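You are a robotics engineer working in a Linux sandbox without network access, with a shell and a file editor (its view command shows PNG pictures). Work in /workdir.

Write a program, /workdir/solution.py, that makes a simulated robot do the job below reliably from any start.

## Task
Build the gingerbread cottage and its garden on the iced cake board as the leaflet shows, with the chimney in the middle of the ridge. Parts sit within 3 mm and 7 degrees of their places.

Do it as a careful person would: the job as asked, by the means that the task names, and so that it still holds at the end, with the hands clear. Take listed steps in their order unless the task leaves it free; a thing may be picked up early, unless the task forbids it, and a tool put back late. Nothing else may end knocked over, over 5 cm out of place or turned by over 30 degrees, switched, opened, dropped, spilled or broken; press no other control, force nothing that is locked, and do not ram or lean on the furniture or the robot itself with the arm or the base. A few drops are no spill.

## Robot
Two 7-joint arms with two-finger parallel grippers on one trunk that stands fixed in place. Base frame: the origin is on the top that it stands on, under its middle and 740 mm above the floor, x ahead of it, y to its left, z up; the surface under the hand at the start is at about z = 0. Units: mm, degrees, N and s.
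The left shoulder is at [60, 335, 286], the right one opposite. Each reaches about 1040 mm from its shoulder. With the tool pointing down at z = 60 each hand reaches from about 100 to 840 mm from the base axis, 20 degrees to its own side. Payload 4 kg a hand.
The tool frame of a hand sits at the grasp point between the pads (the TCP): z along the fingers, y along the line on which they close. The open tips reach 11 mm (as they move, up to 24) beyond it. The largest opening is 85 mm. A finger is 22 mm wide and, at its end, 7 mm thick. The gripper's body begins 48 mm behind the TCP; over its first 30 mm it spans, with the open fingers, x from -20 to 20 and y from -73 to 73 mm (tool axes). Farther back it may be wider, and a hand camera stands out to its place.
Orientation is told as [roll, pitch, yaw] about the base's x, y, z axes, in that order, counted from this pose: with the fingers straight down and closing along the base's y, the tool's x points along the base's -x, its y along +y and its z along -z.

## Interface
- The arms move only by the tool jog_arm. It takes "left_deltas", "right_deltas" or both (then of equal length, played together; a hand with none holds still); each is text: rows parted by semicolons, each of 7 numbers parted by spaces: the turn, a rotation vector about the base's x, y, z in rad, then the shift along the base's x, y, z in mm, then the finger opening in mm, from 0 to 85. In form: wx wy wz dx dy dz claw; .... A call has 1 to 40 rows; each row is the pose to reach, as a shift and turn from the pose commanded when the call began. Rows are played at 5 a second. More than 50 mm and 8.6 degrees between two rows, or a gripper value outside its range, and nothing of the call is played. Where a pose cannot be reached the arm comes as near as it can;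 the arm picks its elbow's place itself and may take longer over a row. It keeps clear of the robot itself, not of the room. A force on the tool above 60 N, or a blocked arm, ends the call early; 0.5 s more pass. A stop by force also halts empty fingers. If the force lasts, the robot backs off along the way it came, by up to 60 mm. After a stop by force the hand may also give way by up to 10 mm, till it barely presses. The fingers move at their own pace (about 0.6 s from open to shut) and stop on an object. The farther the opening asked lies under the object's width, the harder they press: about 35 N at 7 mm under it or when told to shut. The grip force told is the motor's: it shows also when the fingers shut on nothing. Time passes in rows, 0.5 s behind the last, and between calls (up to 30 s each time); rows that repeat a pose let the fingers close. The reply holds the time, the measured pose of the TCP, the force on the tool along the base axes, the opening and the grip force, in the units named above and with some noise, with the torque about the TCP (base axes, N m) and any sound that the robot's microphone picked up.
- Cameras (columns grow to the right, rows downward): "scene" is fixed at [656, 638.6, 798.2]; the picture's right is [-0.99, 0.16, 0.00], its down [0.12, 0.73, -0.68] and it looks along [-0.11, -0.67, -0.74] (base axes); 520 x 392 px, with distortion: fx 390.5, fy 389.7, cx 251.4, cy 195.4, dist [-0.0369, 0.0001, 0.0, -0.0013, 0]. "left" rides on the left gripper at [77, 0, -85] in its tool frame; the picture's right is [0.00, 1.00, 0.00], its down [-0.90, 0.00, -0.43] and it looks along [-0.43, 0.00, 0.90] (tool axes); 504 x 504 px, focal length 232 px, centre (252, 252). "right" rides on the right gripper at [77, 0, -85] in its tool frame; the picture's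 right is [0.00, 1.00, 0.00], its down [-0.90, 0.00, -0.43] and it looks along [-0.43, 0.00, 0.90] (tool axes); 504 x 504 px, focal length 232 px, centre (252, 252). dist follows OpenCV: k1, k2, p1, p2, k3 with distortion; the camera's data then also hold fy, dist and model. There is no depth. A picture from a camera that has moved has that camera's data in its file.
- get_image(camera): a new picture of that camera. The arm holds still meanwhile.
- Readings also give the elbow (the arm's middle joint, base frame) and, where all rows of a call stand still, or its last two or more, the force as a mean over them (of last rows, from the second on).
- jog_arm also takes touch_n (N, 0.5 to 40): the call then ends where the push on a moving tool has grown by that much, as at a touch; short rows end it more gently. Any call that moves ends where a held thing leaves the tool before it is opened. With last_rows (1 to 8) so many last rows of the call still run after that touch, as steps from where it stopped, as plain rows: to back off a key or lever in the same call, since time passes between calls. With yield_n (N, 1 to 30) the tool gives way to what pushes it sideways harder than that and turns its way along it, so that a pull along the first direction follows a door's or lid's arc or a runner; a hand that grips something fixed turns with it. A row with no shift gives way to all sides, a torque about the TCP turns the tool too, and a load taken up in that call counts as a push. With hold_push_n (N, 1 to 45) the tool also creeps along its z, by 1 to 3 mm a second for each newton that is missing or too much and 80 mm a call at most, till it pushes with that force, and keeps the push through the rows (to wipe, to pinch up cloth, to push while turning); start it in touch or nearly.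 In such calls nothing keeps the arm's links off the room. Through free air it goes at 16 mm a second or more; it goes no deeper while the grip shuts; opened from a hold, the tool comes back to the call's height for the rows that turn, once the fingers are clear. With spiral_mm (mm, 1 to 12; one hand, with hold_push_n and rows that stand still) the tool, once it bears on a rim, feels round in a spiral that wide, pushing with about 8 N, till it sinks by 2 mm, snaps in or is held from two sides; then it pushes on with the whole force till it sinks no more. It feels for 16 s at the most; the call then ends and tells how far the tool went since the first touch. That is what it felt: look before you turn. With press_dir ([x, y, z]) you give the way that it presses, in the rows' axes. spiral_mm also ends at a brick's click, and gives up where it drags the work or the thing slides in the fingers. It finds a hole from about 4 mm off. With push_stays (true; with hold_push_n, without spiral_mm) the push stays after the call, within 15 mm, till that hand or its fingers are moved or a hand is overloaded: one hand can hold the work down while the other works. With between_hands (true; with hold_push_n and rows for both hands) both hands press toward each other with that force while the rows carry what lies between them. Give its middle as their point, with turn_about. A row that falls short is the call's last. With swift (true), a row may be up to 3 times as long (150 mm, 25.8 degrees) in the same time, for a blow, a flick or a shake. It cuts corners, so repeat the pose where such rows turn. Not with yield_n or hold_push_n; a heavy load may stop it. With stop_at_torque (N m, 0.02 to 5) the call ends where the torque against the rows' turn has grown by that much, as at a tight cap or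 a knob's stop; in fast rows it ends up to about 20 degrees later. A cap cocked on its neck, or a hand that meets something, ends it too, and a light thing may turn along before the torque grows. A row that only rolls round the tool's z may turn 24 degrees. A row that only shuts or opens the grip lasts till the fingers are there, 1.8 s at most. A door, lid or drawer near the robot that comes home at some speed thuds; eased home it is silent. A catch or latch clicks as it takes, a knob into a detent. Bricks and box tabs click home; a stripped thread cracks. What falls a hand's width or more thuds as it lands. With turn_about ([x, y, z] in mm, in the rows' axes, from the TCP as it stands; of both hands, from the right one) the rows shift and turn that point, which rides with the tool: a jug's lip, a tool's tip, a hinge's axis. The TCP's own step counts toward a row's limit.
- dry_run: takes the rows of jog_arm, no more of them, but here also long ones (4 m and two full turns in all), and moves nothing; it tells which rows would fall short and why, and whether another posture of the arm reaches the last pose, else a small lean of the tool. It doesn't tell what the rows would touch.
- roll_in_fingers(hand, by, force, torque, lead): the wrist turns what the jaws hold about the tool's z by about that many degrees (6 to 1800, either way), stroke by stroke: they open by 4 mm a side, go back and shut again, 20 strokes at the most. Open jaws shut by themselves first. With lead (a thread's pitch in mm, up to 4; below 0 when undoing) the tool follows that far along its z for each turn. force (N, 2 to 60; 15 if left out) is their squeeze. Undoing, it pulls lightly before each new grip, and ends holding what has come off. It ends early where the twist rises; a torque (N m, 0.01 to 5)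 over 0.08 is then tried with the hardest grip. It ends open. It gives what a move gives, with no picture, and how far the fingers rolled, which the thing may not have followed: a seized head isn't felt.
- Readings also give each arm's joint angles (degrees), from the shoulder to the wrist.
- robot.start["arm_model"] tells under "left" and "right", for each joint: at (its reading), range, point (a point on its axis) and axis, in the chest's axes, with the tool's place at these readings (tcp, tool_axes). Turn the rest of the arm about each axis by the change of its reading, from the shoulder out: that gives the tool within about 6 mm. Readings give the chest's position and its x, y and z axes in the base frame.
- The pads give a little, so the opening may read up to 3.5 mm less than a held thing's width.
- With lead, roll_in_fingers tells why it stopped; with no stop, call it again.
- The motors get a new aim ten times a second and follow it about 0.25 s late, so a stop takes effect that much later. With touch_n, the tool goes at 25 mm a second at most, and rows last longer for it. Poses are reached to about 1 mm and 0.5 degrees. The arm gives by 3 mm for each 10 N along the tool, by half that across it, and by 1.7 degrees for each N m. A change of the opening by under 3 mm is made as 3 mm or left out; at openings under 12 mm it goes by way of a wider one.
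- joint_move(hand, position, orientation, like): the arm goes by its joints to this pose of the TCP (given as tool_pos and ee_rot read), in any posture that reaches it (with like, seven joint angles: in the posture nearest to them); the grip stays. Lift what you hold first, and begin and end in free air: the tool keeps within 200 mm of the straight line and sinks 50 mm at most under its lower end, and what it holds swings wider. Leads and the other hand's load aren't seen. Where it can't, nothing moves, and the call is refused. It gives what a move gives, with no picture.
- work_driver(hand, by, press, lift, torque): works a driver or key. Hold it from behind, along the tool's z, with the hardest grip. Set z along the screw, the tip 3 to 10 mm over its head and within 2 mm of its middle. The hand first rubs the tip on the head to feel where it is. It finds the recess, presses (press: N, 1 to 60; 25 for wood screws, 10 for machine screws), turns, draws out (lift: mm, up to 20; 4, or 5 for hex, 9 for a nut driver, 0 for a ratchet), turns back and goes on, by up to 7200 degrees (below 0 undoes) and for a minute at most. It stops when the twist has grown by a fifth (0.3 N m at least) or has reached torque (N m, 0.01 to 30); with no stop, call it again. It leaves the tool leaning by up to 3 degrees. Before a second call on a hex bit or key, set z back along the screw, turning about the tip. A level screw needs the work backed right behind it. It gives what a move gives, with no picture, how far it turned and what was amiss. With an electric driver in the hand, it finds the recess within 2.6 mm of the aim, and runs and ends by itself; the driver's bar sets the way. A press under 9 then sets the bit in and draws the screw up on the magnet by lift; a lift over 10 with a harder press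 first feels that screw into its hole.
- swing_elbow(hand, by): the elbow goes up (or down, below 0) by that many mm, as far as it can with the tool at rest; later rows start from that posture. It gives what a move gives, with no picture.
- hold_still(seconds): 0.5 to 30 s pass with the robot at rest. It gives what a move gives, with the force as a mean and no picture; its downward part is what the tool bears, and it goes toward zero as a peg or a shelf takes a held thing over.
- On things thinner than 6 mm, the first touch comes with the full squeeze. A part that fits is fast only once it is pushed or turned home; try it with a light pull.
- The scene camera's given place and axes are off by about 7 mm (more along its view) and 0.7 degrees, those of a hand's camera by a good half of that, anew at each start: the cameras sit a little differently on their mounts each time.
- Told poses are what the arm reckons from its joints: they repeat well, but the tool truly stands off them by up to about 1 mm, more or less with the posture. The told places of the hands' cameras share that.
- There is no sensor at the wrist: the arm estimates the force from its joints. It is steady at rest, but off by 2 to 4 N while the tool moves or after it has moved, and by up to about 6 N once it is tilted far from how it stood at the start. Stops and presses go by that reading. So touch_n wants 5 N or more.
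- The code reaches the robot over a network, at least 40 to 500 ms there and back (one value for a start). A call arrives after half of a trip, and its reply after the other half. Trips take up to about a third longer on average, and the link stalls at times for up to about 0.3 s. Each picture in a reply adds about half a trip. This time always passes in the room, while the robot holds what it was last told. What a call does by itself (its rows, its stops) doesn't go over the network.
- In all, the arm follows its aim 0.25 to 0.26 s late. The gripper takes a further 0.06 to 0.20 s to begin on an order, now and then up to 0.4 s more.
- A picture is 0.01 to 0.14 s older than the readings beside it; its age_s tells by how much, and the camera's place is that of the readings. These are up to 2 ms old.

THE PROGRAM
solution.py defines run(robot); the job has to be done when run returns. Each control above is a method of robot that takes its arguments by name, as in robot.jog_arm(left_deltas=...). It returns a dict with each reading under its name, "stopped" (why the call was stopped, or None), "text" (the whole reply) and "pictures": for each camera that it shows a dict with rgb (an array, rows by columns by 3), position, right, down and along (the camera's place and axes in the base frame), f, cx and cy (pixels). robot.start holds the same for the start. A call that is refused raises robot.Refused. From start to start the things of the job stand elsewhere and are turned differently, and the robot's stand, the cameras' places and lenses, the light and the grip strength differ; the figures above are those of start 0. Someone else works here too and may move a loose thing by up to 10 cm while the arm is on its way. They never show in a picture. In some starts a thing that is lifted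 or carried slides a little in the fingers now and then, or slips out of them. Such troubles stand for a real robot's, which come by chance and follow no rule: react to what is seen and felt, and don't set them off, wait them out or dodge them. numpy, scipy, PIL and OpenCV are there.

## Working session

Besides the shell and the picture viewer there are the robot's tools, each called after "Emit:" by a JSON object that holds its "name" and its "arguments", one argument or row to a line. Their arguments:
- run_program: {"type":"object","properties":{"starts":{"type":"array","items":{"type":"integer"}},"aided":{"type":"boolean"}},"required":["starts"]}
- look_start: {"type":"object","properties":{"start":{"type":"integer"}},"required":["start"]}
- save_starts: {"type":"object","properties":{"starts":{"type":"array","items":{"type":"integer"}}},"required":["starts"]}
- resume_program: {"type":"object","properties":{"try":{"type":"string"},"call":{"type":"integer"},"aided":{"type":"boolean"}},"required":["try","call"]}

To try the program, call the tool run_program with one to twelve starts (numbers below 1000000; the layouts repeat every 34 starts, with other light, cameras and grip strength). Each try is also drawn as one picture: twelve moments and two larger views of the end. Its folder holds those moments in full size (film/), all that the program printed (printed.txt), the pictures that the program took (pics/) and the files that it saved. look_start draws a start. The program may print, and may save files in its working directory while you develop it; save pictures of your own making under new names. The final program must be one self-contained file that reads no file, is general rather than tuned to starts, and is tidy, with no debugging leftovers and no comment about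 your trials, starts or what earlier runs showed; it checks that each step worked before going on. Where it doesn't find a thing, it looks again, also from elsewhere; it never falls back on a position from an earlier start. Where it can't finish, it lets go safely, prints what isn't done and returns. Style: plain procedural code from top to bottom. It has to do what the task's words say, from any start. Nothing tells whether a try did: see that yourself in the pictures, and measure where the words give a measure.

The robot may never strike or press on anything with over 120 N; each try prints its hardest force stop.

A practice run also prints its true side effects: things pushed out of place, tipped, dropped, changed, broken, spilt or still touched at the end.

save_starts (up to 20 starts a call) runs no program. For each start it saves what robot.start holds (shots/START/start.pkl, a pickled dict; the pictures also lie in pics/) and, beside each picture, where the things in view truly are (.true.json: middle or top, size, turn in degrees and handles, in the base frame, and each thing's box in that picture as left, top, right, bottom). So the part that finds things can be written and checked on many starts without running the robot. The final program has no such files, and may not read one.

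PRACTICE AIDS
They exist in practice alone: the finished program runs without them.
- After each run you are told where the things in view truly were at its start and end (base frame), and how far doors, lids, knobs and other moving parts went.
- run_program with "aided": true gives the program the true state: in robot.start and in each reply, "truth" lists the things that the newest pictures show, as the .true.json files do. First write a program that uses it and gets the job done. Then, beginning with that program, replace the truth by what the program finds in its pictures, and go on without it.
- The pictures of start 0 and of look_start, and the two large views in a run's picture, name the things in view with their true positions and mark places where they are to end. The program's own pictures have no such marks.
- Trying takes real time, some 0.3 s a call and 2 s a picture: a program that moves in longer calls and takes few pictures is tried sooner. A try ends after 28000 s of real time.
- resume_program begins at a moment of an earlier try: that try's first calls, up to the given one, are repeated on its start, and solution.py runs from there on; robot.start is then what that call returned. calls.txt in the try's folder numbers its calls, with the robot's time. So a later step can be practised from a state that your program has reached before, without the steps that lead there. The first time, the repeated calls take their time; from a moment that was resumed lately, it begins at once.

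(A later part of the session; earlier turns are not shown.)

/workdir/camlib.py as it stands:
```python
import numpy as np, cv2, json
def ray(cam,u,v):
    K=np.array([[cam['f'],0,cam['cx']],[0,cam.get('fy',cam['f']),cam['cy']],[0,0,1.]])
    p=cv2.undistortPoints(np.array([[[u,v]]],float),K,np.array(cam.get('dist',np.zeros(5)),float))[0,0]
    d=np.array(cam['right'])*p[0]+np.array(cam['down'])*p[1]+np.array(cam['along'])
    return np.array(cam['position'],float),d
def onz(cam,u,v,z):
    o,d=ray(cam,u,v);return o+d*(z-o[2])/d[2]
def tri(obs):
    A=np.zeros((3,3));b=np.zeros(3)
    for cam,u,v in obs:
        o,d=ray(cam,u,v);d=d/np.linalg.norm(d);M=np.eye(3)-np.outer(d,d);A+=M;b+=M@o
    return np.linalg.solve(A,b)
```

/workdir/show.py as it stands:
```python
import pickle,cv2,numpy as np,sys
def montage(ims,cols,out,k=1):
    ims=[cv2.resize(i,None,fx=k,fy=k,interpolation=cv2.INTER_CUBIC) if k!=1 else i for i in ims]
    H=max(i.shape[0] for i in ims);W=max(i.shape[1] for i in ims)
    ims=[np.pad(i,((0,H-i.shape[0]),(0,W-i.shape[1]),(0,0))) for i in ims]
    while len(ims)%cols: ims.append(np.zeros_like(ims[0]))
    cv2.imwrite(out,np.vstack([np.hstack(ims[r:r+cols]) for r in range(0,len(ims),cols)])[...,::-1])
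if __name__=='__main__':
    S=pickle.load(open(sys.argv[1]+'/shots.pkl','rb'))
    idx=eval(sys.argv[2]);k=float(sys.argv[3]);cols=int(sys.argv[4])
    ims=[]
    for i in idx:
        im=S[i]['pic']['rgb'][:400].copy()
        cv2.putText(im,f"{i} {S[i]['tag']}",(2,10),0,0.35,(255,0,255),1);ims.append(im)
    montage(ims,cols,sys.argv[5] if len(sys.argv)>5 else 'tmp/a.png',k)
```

View /workdir/tmp/a.png

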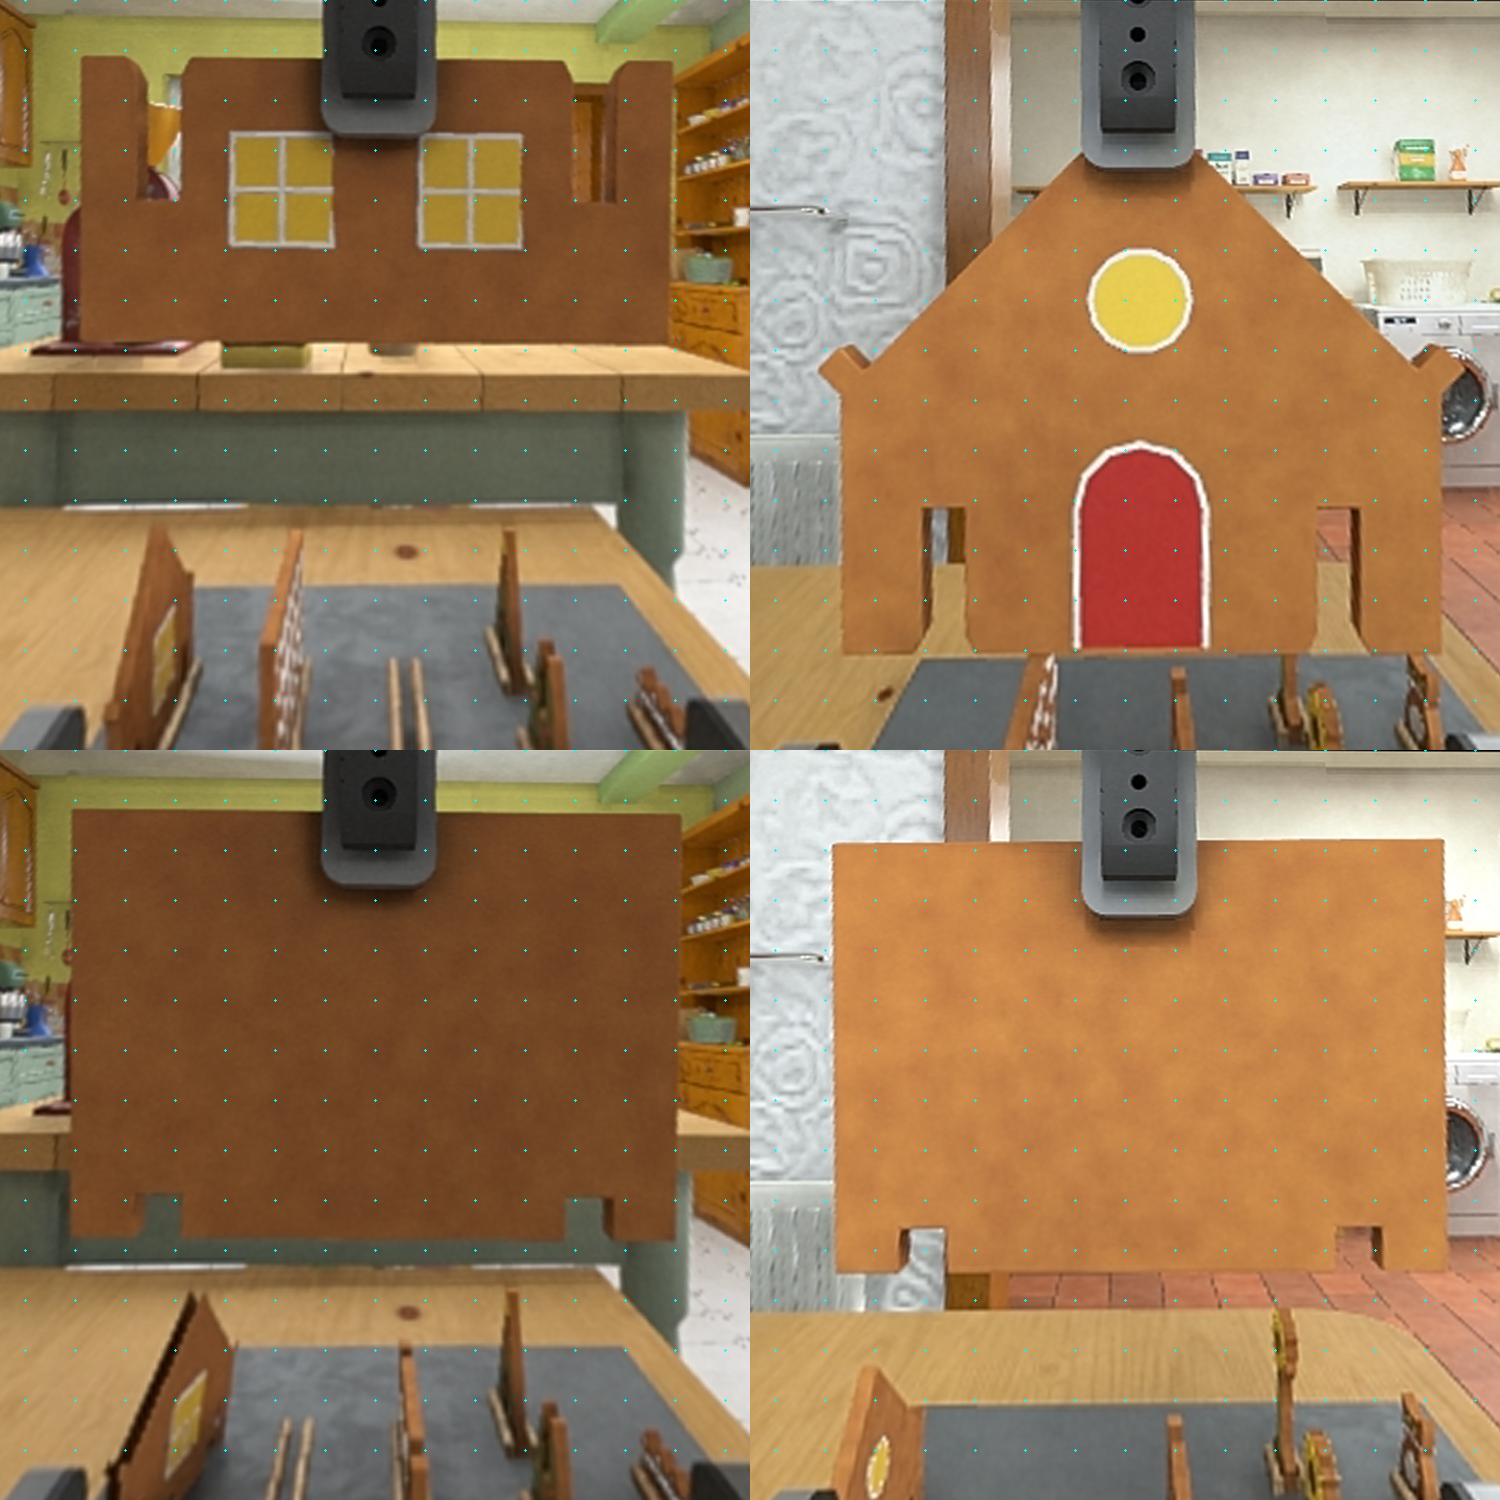

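View /workdir/tmp/b.png

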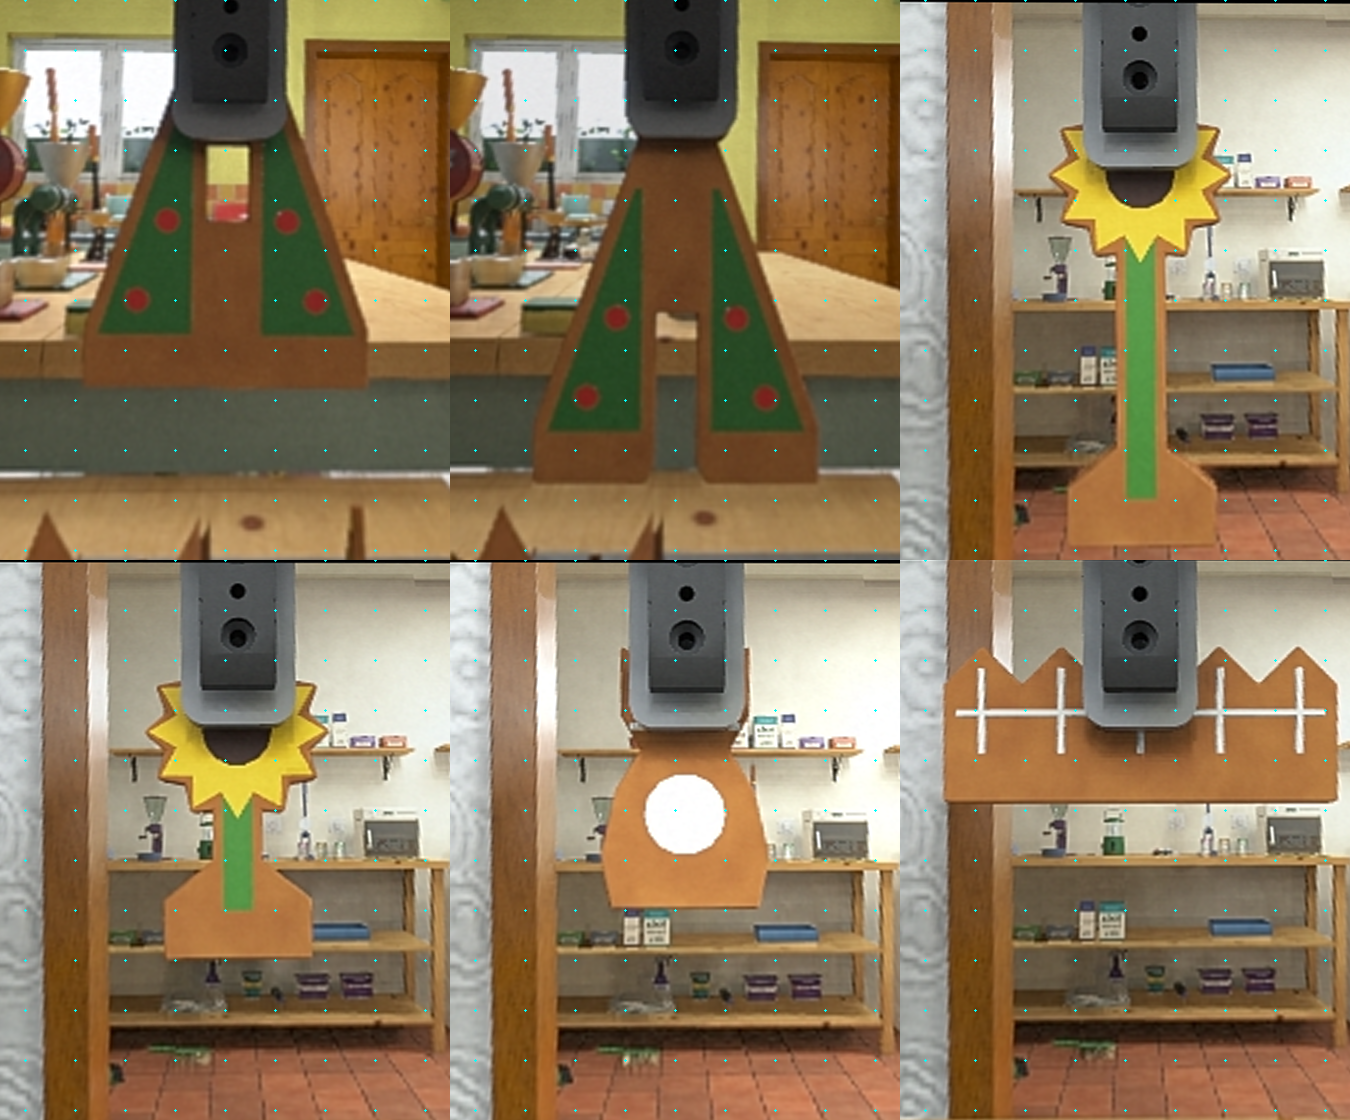

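```bash
cd /workdir; cat > tmp/board.py <<'E'
import sys;sys.path.insert(0,'.')
import pickle,cv2,numpy as np
from scipy.spatial.transform import Rotation as Rot
from scipy.optimize import least_squares
from camlib import *
S=pickle.load(open('runs/005_start0/shots.pkl','rb'))
def dots(p):
    im=p['rgb'].astype(float);r=im[...,0]-im[...,1]
    m=((r>70)&(np.abs(im[...,1]-im[...,2])<22)).astype('u1')
    n,l,st,c=cv2.connectedComponentsWithStats(m)
    out=[]
    for i in range(1,n):
        if st[i,4]>40:
            P=onz(p,*c[i],21)
            if abs(P[1]-42)<15 and 370<P[0]<520: out.append((P[0],c[i],P))
    return sorted(out,key=lambda t:t[0])
for i in range(9):
    print(i,[d[2][:2].round(1).tolist() for d in dots(S[i]['pic'])])
def top(p,o,yaw,z,k=4):
    a=np.radians(yaw);X=np.array([np.cos(a),np.sin(a),0]);Y=np.array([-np.sin(a),np.cos(a),0])
    xx,yy=np.meshgrid(np.arange(-160,160,1/k),np.arange(130,-130,-1/k))
    P=np.array([*o,z])+xx[...,None]*X+yy[...,None]*Y-p['position']
    zz=P@p['along'];x=P@p['right']/zz*p['f']+p['cx'];y=P@p['down']/zz*p['f']+p['cy']
    return cv2.remap(p['rgb'],x.astype('f4'),y.astype('f4'),cv2.INTER_CUBIC)
im=top(S[0]['pic'],(488,42),-93,21,5)
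cv2.imwrite('tmp/a.png',im[...,::-1])
im=S[2]['pic']['rgb'][80:330,0:380]
cv2.imwrite('tmp/b.png',cv2.resize(im,None,fx=4,fy=4,interpolation=cv2.INTER_CUBIC)[...,::-1])
E
python3 tmp/board.py
```

```text
0 [[440.6, 41.6], [462.7, 40.5], [485.0, 39.4], [507.2, 38.0]]
1 [[382.3, 50.8], [405.0, 49.5], [427.6, 48.2], [450.2, 46.8]]
2 [[383.5, 47.3], [406.0, 46.1], [428.4, 45.0], [450.8, 43.8]]
3 [[380.1, 49.3], [402.9, 48.0], [425.7, 46.7], [448.2, 45.5]]
4 [[403.9, 46.6], [425.3, 45.5], [448.0, 44.3]]
5 [[383.2, 49.0], [405.5, 47.9], [427.7, 46.8], [449.8, 45.7]]
6 [[382.5, 45.4], [404.9, 44.0], [427.2, 43.0], [449.4, 41.6]]
7 [[431.9, 42.6], [453.8, 41.3]]
8 [[387.8, 45.4], [409.6, 44.0], [431.9, 43.2], [453.9, 41.8]]
```

View /workdir/tmp/a.png

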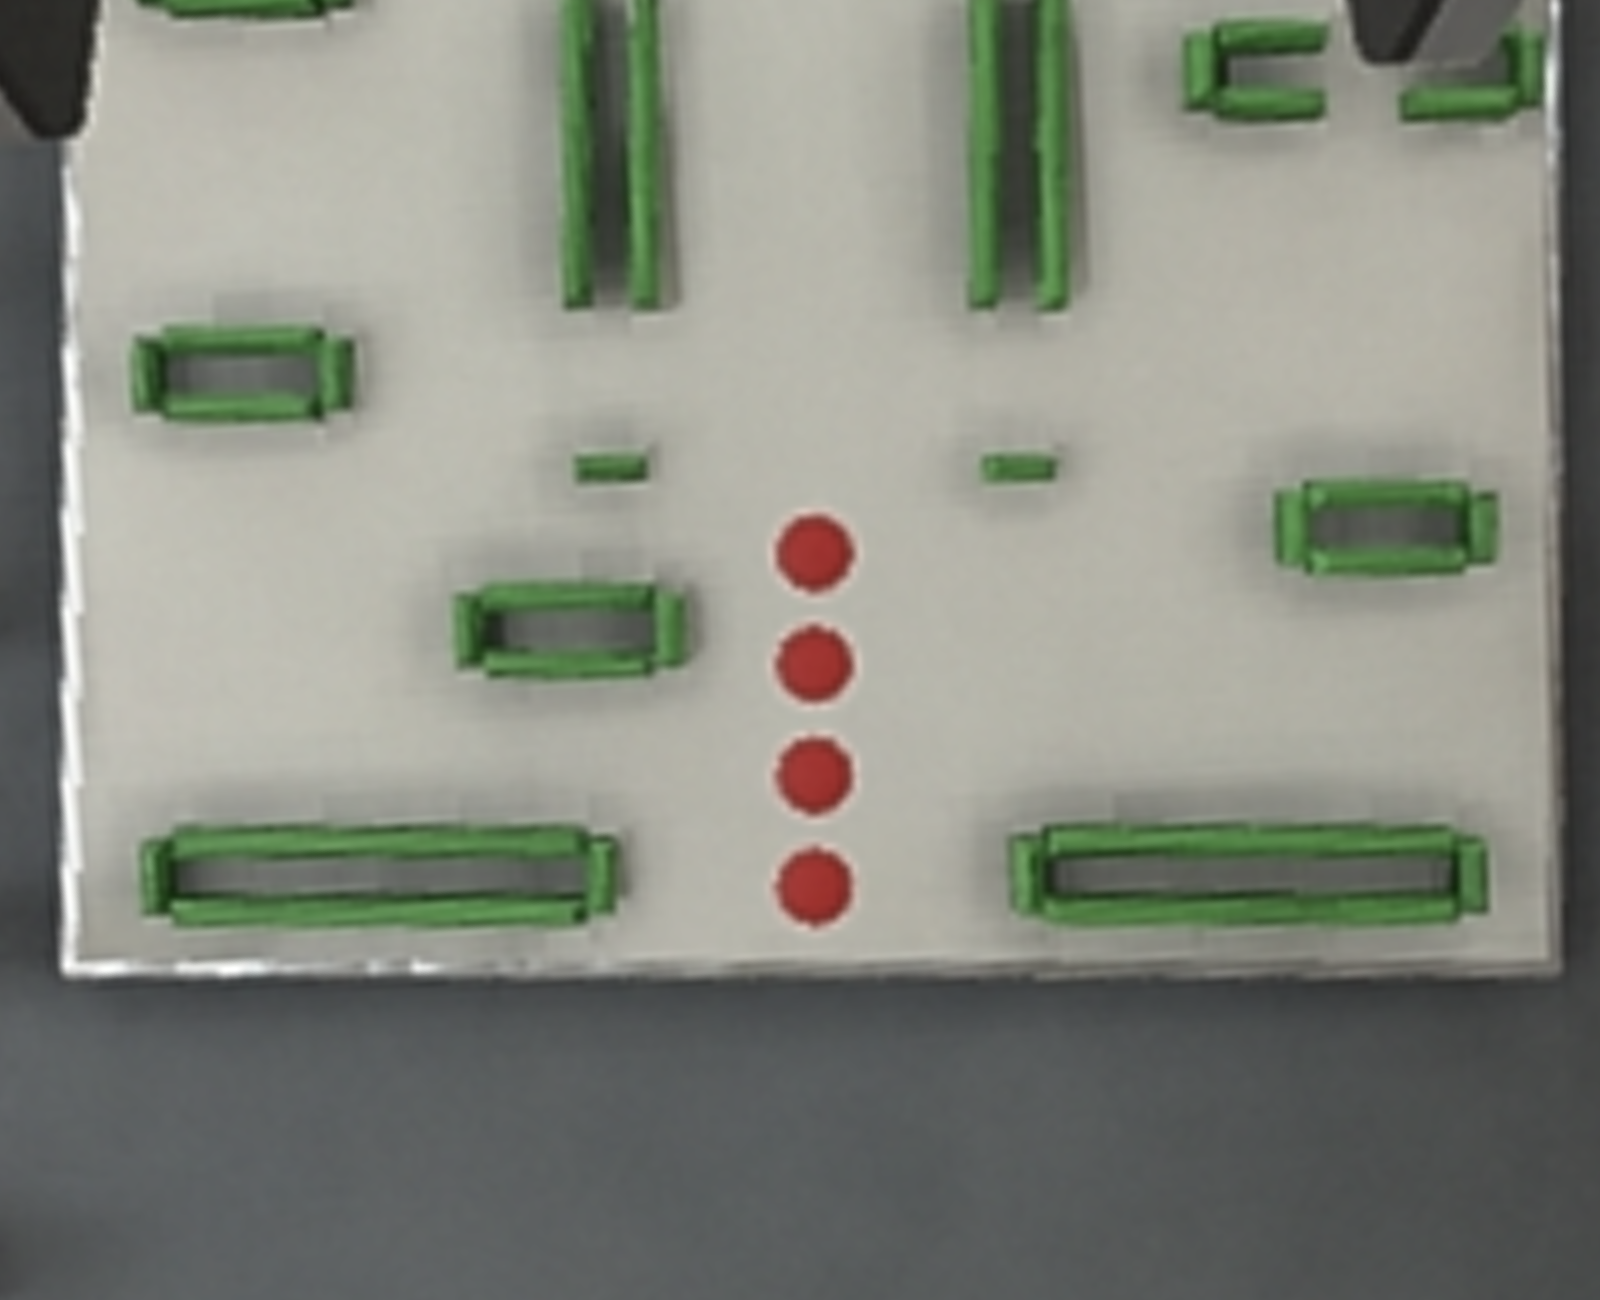

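View /workdir/tmp/b.png

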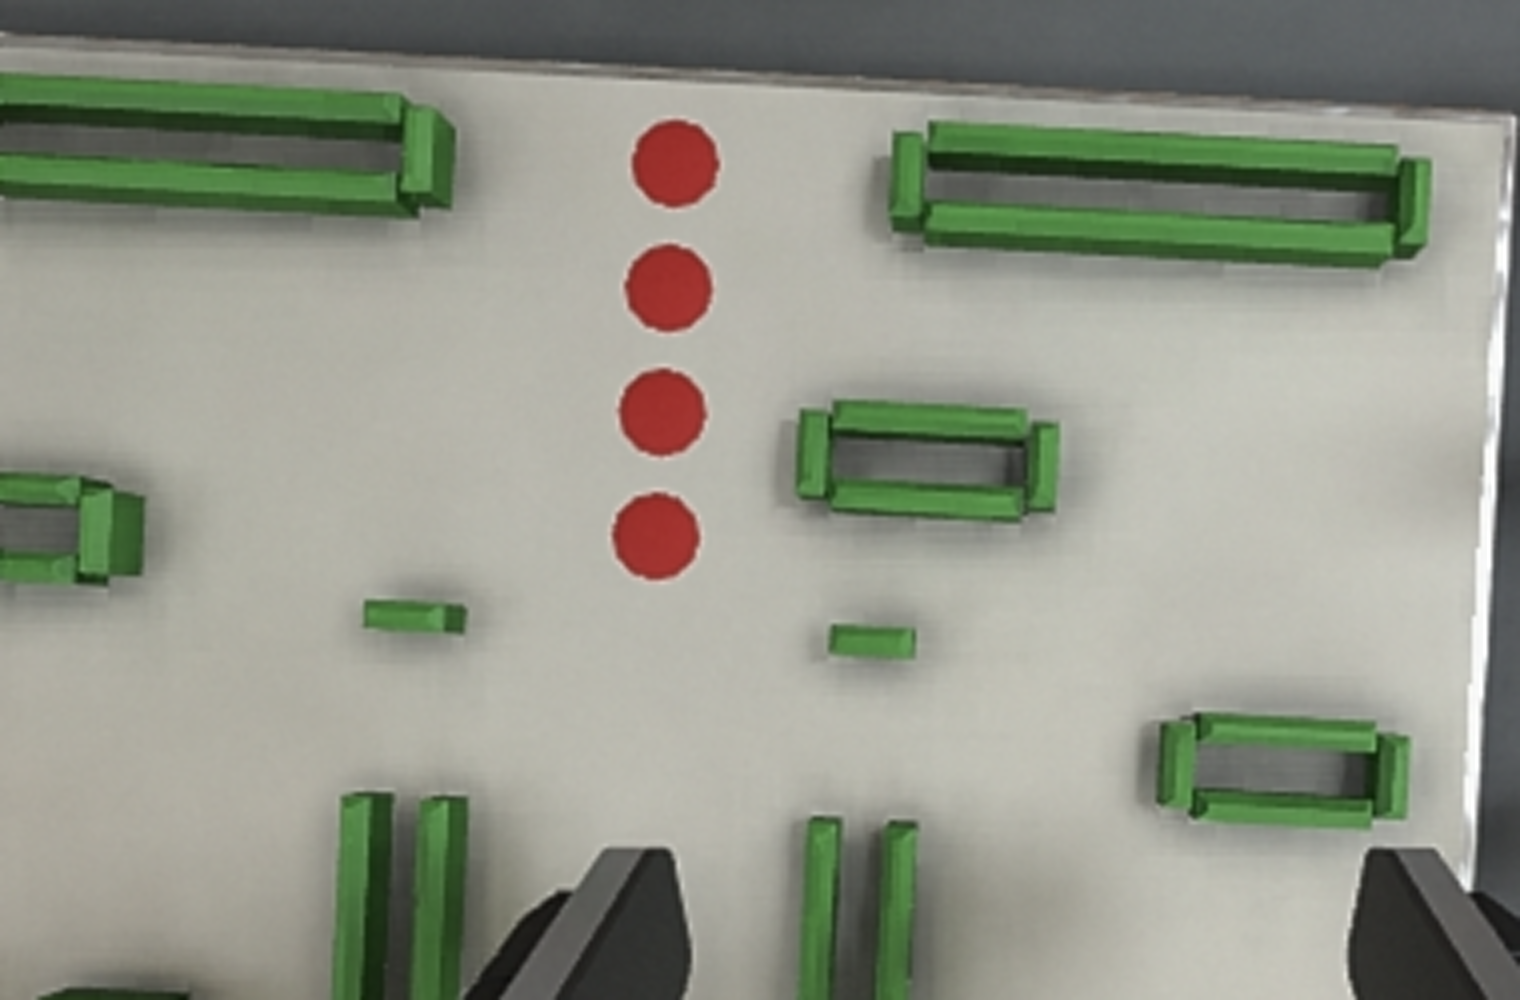

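```bash
mkdir -p /workdir/src; cd /workdir; cat > src/a_geometry.py <<'E'
import cv2
import numpy as np
from scipy.optimize import least_squares
from scipy.spatial.transform import Rotation

X, Y, Z = np.eye(3)
inv = np.linalg.inv
norm = np.linalg.norm


# ---------------------------------------------------------------- poses (4 x 4, mm and degrees)

def shift(x=0.0, y=0.0, z=0.0):
    pose = np.eye(4)
    pose[:3, 3] = x, y, z
    return pose


def turn(axis, degrees):
    pose = np.eye(4)
    pose[:3, :3] = Rotation.from_rotvec(np.radians(degrees) * np.asarray(axis, float)).as_matrix()
    return pose


def twist(six):
    """The pose for three shifts and a rotation vector in degrees."""
    return shift(*six[:3]) @ turn(six[3:], 1.0)


def untwist(pose):
    return np.r_[pose[:3, 3], np.degrees(Rotation.from_matrix(pose[:3, :3]).as_rotvec())]


def apply(pose, points):
    return np.asarray(points, float) @ pose[:3, :3].T + pose[:3, 3]


def heading(pose):
    return np.degrees(np.arctan2(pose[1, 0], pose[0, 0]))


def apart(a, b):
    """Distance and angle between two poses."""
    six = untwist(inv(a) @ b)
    return norm(six[:3]), norm(six[3:])


def blend(a, b, share):
    six = untwist(inv(a) @ b)
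    return a @ twist(six * share)

E
cat > src/b_model.py <<'E'

# ---------------------------------------------------------------- the kit
# A body is a pose and a list of prisms. A prism is an outline in x and z, with a thickness along y.
# A part's origin is the middle of its foot. On the board, x runs along the fences and the path leads to -y.

THICK = 7.0
MAT_TOP = 9.0
BOARD_TOP = 21.0
FLAT = turn(X, -90)


def prism(outline, thick, colour, at=np.eye(4)):
    outline = np.array(outline, float)
    near, far = (np.insert(outline, 1, y, axis=1) for y in (-thick / 2, thick / 2))
    starts = np.vstack([near, far, near])
    ends = np.vstack([np.roll(near, -1, 0), np.roll(far, -1, 0), far])
    return dict(outline=outline, half=thick / 2, colour=colour, at=at, low=near.min(0), high=far.max(0),
                starts=apply(at, starts), ends=apply(at, ends))


def block(size, colour, at=np.eye(4)):
    x, z = size[0] / 2, size[2] / 2
    return prism([(-x, -z), (x, -z), (x, z), (-x, z)], size[1], colour, at)


def mirrored(right_half):
    return right_half + [(-x, z) for x, z in reversed(right_half) if x != 0]


def disc(radius):
    return [(radius * np.cos(a), radius * np.sin(a)) for a in np.radians(np.arange(0, 360, 22.5))]


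def sunflower(middle):
    petals = [(r * np.sin(a), middle - r * np.cos(a))
              for a, r in zip(np.radians(np.arange(30, 181, 15)), [18, 14.5] * 6)]
    return mirrored([(15, 0), (15, 12), (5, 19), (5, middle - 14)] + [(round(x, 2), z) for x, z in petals])


def rib(length, at, colour='green', height=10.0):
    return prism(mirrored([(2.5, 0), (2.5, height - 3), (0.5, height)]), length, colour, at)


def socket(at, length, spans, play=1.0):
    """Ribs along both faces of a part, over the given spans, and one across each end."""
    ribs = [rib(b - a, at @ shift((a + b) / 2, side * 7.0) @ turn(Z, 90)) for a, b in spans for side in (-1, 1)]
    return ribs + [rib(14, at @ shift(side * (length / 2 + play + 2.5))) for side in (-1, 1)]


OUTLINES = {
    'wall': mirrored([(60, 0), (60, 58), (50.4, 58), (48.4, 54), (48.4, 29), (39.6, 29), (39.6, 54), (37.6, 58)]),
    'gable': mirrored([(33.6, 0), (35.6, 4), (35.6, 30), (44.4, 30), (44.4, 4), (46.4, 0), (61, 0), (61, 53),
                       (66, 58), (61, 63), (56, 58), (0, 114)]),
    'slab': mirrored([(39.4, 0), (39.4, 9), (48.6, 9), (48.6, 0), (62, 0), (62, 88)]),
    'lower tree': mirrored([(29, 0), (29, 10), (9.5, 66), (6.4, 66), (4.4, 62), (4.4, 33)]),
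    'upper tree': mirrored([(4.4, 34), (4.4, 4), (6.4, 0), (29, 0), (29, 10), (3, 86)]),
    'tall sunflower': sunflower(75),
    'short sunflower': sunflower(46),
    'cat': mirrored([(15, 0), (17, 10), (14, 24), (9.5, 32), (13, 39), (13, 53), (6, 47)]),
    'fence': mirrored([(40, 0), (40, 25), (32, 32), (24, 25), (16, 32), (8, 25), (0, 32)]),
}
E
cat > src/c_vision.py <<'E'

# ---------------------------------------------------------------- seeing

# Hues as (red - green, green - blue, brightness); an edge is sought along the difference of its two sides.
HUES = {'brown': (70, 45, 0), 'green': (-65, 75, 0), 'red': (130, 0, 0), 'wood': (40, 62, 0),
        'rail': (38, 40, 0), 'icing': (0, 0, 0), 'mat': (0, 0, 0), 'snow': (0, 0, 110)}


def view_of(picture, correction=np.eye(4)):
    """A picture with its camera's pose and its colours split into hues."""
    pose = shift(*picture['position'])
    pose[:3, :3] = Rotation.from_matrix(np.array([picture[k] for k in ('right', 'down', 'along')]).T).as_matrix()
    red, green, blue = np.moveaxis(picture['rgb'].astype(np.float32), 2, 0)
    return dict(told=pose, pose=pose @ correction, rgb=picture['rgb'], hues=np.dstack([red - green, green - blue, blue]),
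                focal=np.array([picture['f'], picture.get('fy', picture['f'])]),
                centre=np.array([picture['cx'], picture['cy']]), bulge=picture.get('dist', [0.0])[0], hand=[])


def project(view, points):
    local = apply(inv(view['pose']), points)
    flat = local[..., :2] / np.maximum(local[..., 2:], 1.0)
    spread = np.minimum((flat ** 2).sum(-1, keepdims=True), 2.0)
    return flat * (1 + view['bulge'] * spread) * view['focal'] + view['centre'], local[..., 2]


def rays(view, pixels):
    flat = (np.asarray(pixels, float) - view['centre']) / view['focal']
    flat = flat / (1 + view['bulge'] * (flat ** 2).sum(-1, keepdims=True))
    return np.c_[flat, np.ones(len(flat))] @ view['pose'][:3, :3].T


def within(view, pixels, margin=2):
    rows, columns = view['rgb'].shape[:2]
    return ((pixels > margin) & (pixels < (columns - 1 - margin, rows - 1 - margin))).all(-1)


def sample(image, pixels):
    flat = pixels.reshape(-1, 2).astype(np.float32)
    padded = np.pad(flat, ((0, -len(flat) % 500 + 500), (0, 0))).reshape(-1, 500, 2)
    values = cv2.remap(image, padded, None, cv2.INTER_LINEAR, borderMode=cv2.BORDER_REPLICATE)
    return values.reshape(padded.size // 2, -1)[:len(flat)].reshape(pixels.shape[:-1] + image.shape[2:])


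def inside(outline, points):
    a, b = outline, np.roll(outline, -1, 0)
    x, z = points[:, :1], points[:, 1:]
    crossing = a[:, 0] + (z - a[:, 1]) * (b[:, 0] - a[:, 0]) / (b[:, 1] - a[:, 1] + 1e-12)
    return (((a[:, 1] > z) != (b[:, 1] > z)) & (x < crossing)).sum(1) % 2 == 1


def cast(bodies, origin, directions):
    """For each ray the depth, the body's number and the colour of the first thing that it meets."""
    depth = np.full(len(directions), np.inf)
    owner = np.full(len(directions), -1)
    colour = np.full(len(directions), 'none', dtype='U5')
    units = directions / norm(directions, axis=1, keepdims=True)
    for number, body in enumerate(bodies):
        for solid in body['prisms']:
            pose = body['pose'] @ solid['at']
            middle = apply(pose, (solid['low'] + solid['high']) / 2) - origin
            near = np.flatnonzero(middle @ middle - (units @ middle) ** 2 < norm(solid['high'] - solid['low']) ** 2 / 4)
            if not len(near):
                continue
            start = (origin - pose[:3, 3]) @ pose[:3, :3]
            way = directions[near] @ pose[:3, :3] + 1e-9
            first, second = (solid['low'] - start) / way, (solid['high'] - start) / way
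            enter = np.maximum(np.minimum(first, second).max(1), 0)
            leave = np.maximum(first, second).min(1)
            keep = (enter < leave) & (enter < depth[near])
            near, way, enter, leave = near[keep], way[keep][:, ::2], enter[keep], leave[keep]
            corner = solid['outline'] - start[::2]
            side = np.roll(corner, -1, 0) - corner
            cross = way[:, :1] * side[:, 1] - way[:, 1:] * side[:, 0] + 1e-12
            reach = (corner[:, 0] * side[:, 1] - corner[:, 1] * side[:, 0]) / cross
            share = (corner[:, 0] * way[:, 1:] - corner[:, 1] * way[:, :1]) / cross
            valid = (share >= 0) & (share <= 1) & (reach > enter[:, None] - 1e-4) & (reach < leave[:, None] + 1e-4)
            hit = np.where(inside(corner, way * enter[:, None]), enter, np.where(valid, reach, np.inf).min(1))
            better = hit < depth[near]
            depth[near[better]], owner[near[better]], colour[near[better]] = hit[better], number, solid['colour']
    return depth, owner, colour


def outline_points(view, bodies, others):
    """Points of the bodies' outlines that the view shows against a different hue."""
    starts, ends, owners = [], [], []
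    for number, body in enumerate(bodies):
        for solid in body['prisms']:
            if solid['colour'] in ('brown', 'green', 'red', 'snow'):
                starts.append(apply(body['pose'], solid['starts']))
                ends.append(apply(body['pose'], solid['ends']))
                owners += [number] * len(solid['starts'])
    starts, ends, owners = np.vstack(starts), np.vstack(ends), np.array(owners)
    (a, deep_a), (b, deep_b) = project(view, starts), project(view, ends)
    length = norm(b - a, axis=1)
    counts = np.where((deep_a > 20) & (deep_b > 20) & (length > 1.5), np.clip(length // 3, 1, 60), 0).astype(int)
    edge = np.repeat(np.arange(len(counts)), counts)
    share = (np.arange(len(edge)) - np.repeat(np.cumsum(counts) - counts, counts) + 0.5) / counts[edge]
    points = starts[edge] + share[:, None] * (ends - starts)[edge]
    pixels, deep = project(view, points)
    keep = within(view, pixels, 6)
    edge, points, pixels, deep = edge[keep], points[keep], pixels[keep], deep[keep]
    normals = (b - a)[edge][:, ::-1] * (1, -1) / length[edge, None]
    probes = pixels[:, None] + np.array([-2.0, -0.25, 0.25, 2.0])[:, None] * normals[:, None]
    found = cast(bodies + others + view['hand'], view['pose'][:3, 3], rays(view, probes.reshape(-1, 2)))
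    depth, owner, colour = (value.reshape(-1, 4) for value in found)
    hue = np.array([HUES.get(name, (np.nan,) * 3) for name in colour[:, 1:3].ravel()], float).reshape(-1, 2, 3)
    own = (owner[:, 1:3] == owners[edge, None]) & (abs(depth[:, 1:3] - deep[:, None]) < 3)
    own &= np.isin(colour[:, 1:3], ('brown', 'green', 'red', 'snow'))
    keep = own.any(1) & (colour[:, 0] == colour[:, 1]) & (colour[:, 2] == colour[:, 3])
    keep &= (norm(hue[:, 1] - hue[:, 0], axis=1) > 30) & (depth[:, 1:3].min(1) > deep - 3)
    outward = np.where(own[:, 0], 1.0, -1.0)[:, None]
    contrast = (hue[:, 0] - hue[:, 1]) * outward
    return points[keep], (normals * outward)[keep], contrast[keep], owners[edge][keep]


def edge_offsets(view, pixels, normals, contrast, reach):
    """How far along each normal the picture shows the expected edge, and whether it shows one."""
    steps = np.arange(-reach - 1.0, reach + 1.01, 0.5)
    hues = sample(view['hues'], pixels[:, None] + steps[:, None] * normals[:, None])
    level = (hues * contrast[:, None]).sum(-1) / (contrast ** 2).sum(-1, keepdims=True)
    drop = level[:, :-2] - level[:, 2:]
    drop = (drop[:, :-2] + 2 * drop[:, 1:-1] + drop[:, 2:]) / 4
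    steps = steps[2:-2]
    peak = (drop[:, 1:-1] >= drop[:, :-2]) & (drop[:, 1:-1] > drop[:, 2:])
    best = 1 + (peak * drop[:, 1:-1] * np.exp(-0.5 * (steps[1:-1] / reach) ** 2)).argmax(1)
    rows = np.arange(len(best))
    before, top, after = drop[rows, best - 1], drop[rows, best], drop[rows, best + 1]
    fine = np.clip((after - before) / (4 * top - 2 * before - 2 * after + 1e-9), -0.5, 0.5)
    return steps[best] + 0.5 * fine, peak[rows, best - 1] & (top > 0.09)


def fit(views, bodies, others, slack, reaches=(6, 4, 2.5, 2)):
    """Moves the bodies as one till their outlines lie on the pictures' edges.

    slack holds the expected errors along and about the first body's axes. The result holds the share of the
    outline that matches, the number of points on it and the remaining uncertainty."""
    moved, slack = np.zeros(7), np.r_[np.maximum(slack, 1e-4), 0.3]
    result = dict(match=0.0, count=0, doubt=slack[:6])
    for reach in reaches:
        base = bodies[0]['pose']
        rows, misses, count = [], [], 0
        for view in views:
            points, normals, contrast, _ = outline_points(view, bodies, others)
            if not len(points):
                continue
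            pixels = project(view, points)[0]
            offsets, seen = edge_offsets(view, pixels, normals, contrast, reach)
            local = apply(inv(base), points)
            slopes = [((project(view, apply(base @ twist(step), local))[0] - pixels) * normals).sum(1) / 0.01
                      for step in 0.01 * np.eye(6)]
            rows.append(np.c_[np.transpose(slopes), np.ones(len(points))][seen])
            misses.append(offsets[seen])
            count += len(points)
        if sum(map(len, misses)) < 8:
            return dict(result, match=0.0, count=count)
        rows, misses, step = np.vstack(rows), np.concatenate(misses), np.zeros(7)
        moved[6] = 0.0
        for width in np.geomspace(reach, max(reach / 5, 0.4), 6):
            weights = 1 / (1 + ((misses - rows @ step) / width) ** 2) ** 2
            information = (rows.T * weights) @ rows + np.diag(slack ** -2.0)
            step = np.linalg.solve(information, (rows.T * weights) @ misses - moved / slack ** 2)
        moved += step
        change = base @ twist(step[:6]) @ inv(base)
        for body in bodies:
            body['pose'] = change @ body['pose']
        result = dict(match=(abs(misses - rows @ step) < 0.8).sum() / count, count=count,
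                      doubt=np.sqrt(np.diag(inv(information)))[:6])
    return result
E
cat > dev.py <<'E'
import glob,pickle,sys,time,os
def load(files=None):
    G={}
    for f in files or sorted(glob.glob('/workdir/src/[a-y]_*.py')):
        exec(compile(open(f).read(),f,'exec'),G)
    return G
def overlay(G,view,bodies,others,k=3,crop=None):
    import cv2,numpy as np
    im=cv2.resize(view['rgb'],None,fx=k,fy=k,interpolation=cv2.INTER_CUBIC)
    pts,n,c,o=G['outline_points'](view,bodies,others)
    if len(pts):
        px=G['project'](view,pts)[0];off,seen=G['edge_offsets'](view,px,n,c,2)
        for p,d,s in zip(px,off,seen):
            q=((p+0.5)*k-0.5).round().astype(int)
            cv2.circle(im,tuple(q),1,(0,255,255) if s and abs(d)<0.8 else (255,0,255),-1)
    if crop: im=im[crop[1]*k:crop[3]*k,crop[0]*k:crop[2]*k]
    return im
E
cat > tmp/fitboard.py <<'E'
import sys;sys.path.insert(0,'.')
from dev import *
G=load();globals().update(G)
from show import montage
np.set_printoptions(precision=2,suppress=True,linewidth=170)
S=pickle.load(open('runs/005_start0/shots.pkl','rb'))
def mk():
    pr=[block((300,240,12),'icing',shift(z=-6))]+[prism(disc(7.6),0.4,'red',shift(0,y)@FLAT) for y in(-36,-58,-80,-102)]
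    for x,y,L in[(-85,-98,80),(85,-98,80),(-112,0,30),(112,-30,30),(-112,80,30),(-48,-50,34)]:
        pr+=socket(shift(x,y),L,[(-L/2,L/2)])
    pr+=socket(shift(110,60),58,[(-29,-8),(8,29)])
    for x in(-40,40):pr+=socket(shift(x,44)@turn(Z,90),120,[(-31,31)])
    return pr
ims=[]
for i in [1,2,3,4,5,6,7,8]:
    v=view_of(S[i]['pic'])
    b=dict(pose=shift(486,42,21)@turn(Z,-93),prisms=mk())
    t=time.time();r=fit([v],[b],[],[9,9,5,1,1,2],(8,6,4,2.5,2,2))
    print(i,untwist(inv(shift(488,42,21)@turn(Z,-93))@b['pose']),r,time.time()-t)
    ims.append(overlay(G,v,[b],[],3,(0,60,504,400)))
montage(ims[:2],1,'tmp/a.png')
E
python3 tmp/fitboard.py
```

```text
1 [-0.74 -2.15  3.92 -0.06  0.46 -0.23] {'match': np.float64(0.5337026777469991), 'count': 1083, 'doubt': array([0.09, 0.08, 0.13, 0.1 , 0.09, 0.04])} 0.17873191833496094
2 [-1.02 -1.71  2.83 -0.23  0.39 -0.07] {'match': np.float64(0.597911227154047), 'count': 1149, 'doubt': array([0.07, 0.07, 0.14, 0.11, 0.08, 0.03])} 0.1877293586730957
3 [-0.87 -2.17  3.7  -0.71  0.4  -0.09] {'match': np.float64(0.5845410628019324), 'count': 1035, 'doubt': array([0.06, 0.07, 0.13, 0.1 , 0.07, 0.03])} 0.19411063194274902
4 [-1.12 -2.18  2.44  0.02  0.57 -0.24] {'match': np.float64(0.5914994096812278), 'count': 847, 'doubt': array([0.08, 0.08, 0.14, 0.15, 0.08, 0.04])} 0.14453840255737305
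5 [-1.69 -3.41  2.9   0.19  0.26  0.05] {'match': np.float64(0.8365384615384616), 'count': 832, 'doubt': array([0.11, 0.07, 0.28, 0.23, 0.16, 0.04])} 0.1428663730621338
6 [ 3.35 -2.2   3.71  0.41 -0.59 -0.07] {'match': np.float64(0.7220026350461133), 'count': 759, 'doubt': array([0.2 , 0.16, 0.4 , 0.22, 0.2 , 0.08])} 0.12374210357666016
7 [ 2.33  1.81  1.04  0.72 -0.25  0.01] {'match': np.float64(0.7086614173228346), 'count': 508, 'doubt': array([0.14, 0.37, 0.53, 0.22, 0.29, 0.13])} 0.11871647834777832
8 [ 1.9   1.97  3.39 -0.02 -0.29 -0.08] {'match': np.float64(0.7945619335347432), 'count': 662, 'doubt': array([0.16, 0.17, 0.65, 0.38, 0.28, 0.08])} 0.1328721046447754
```

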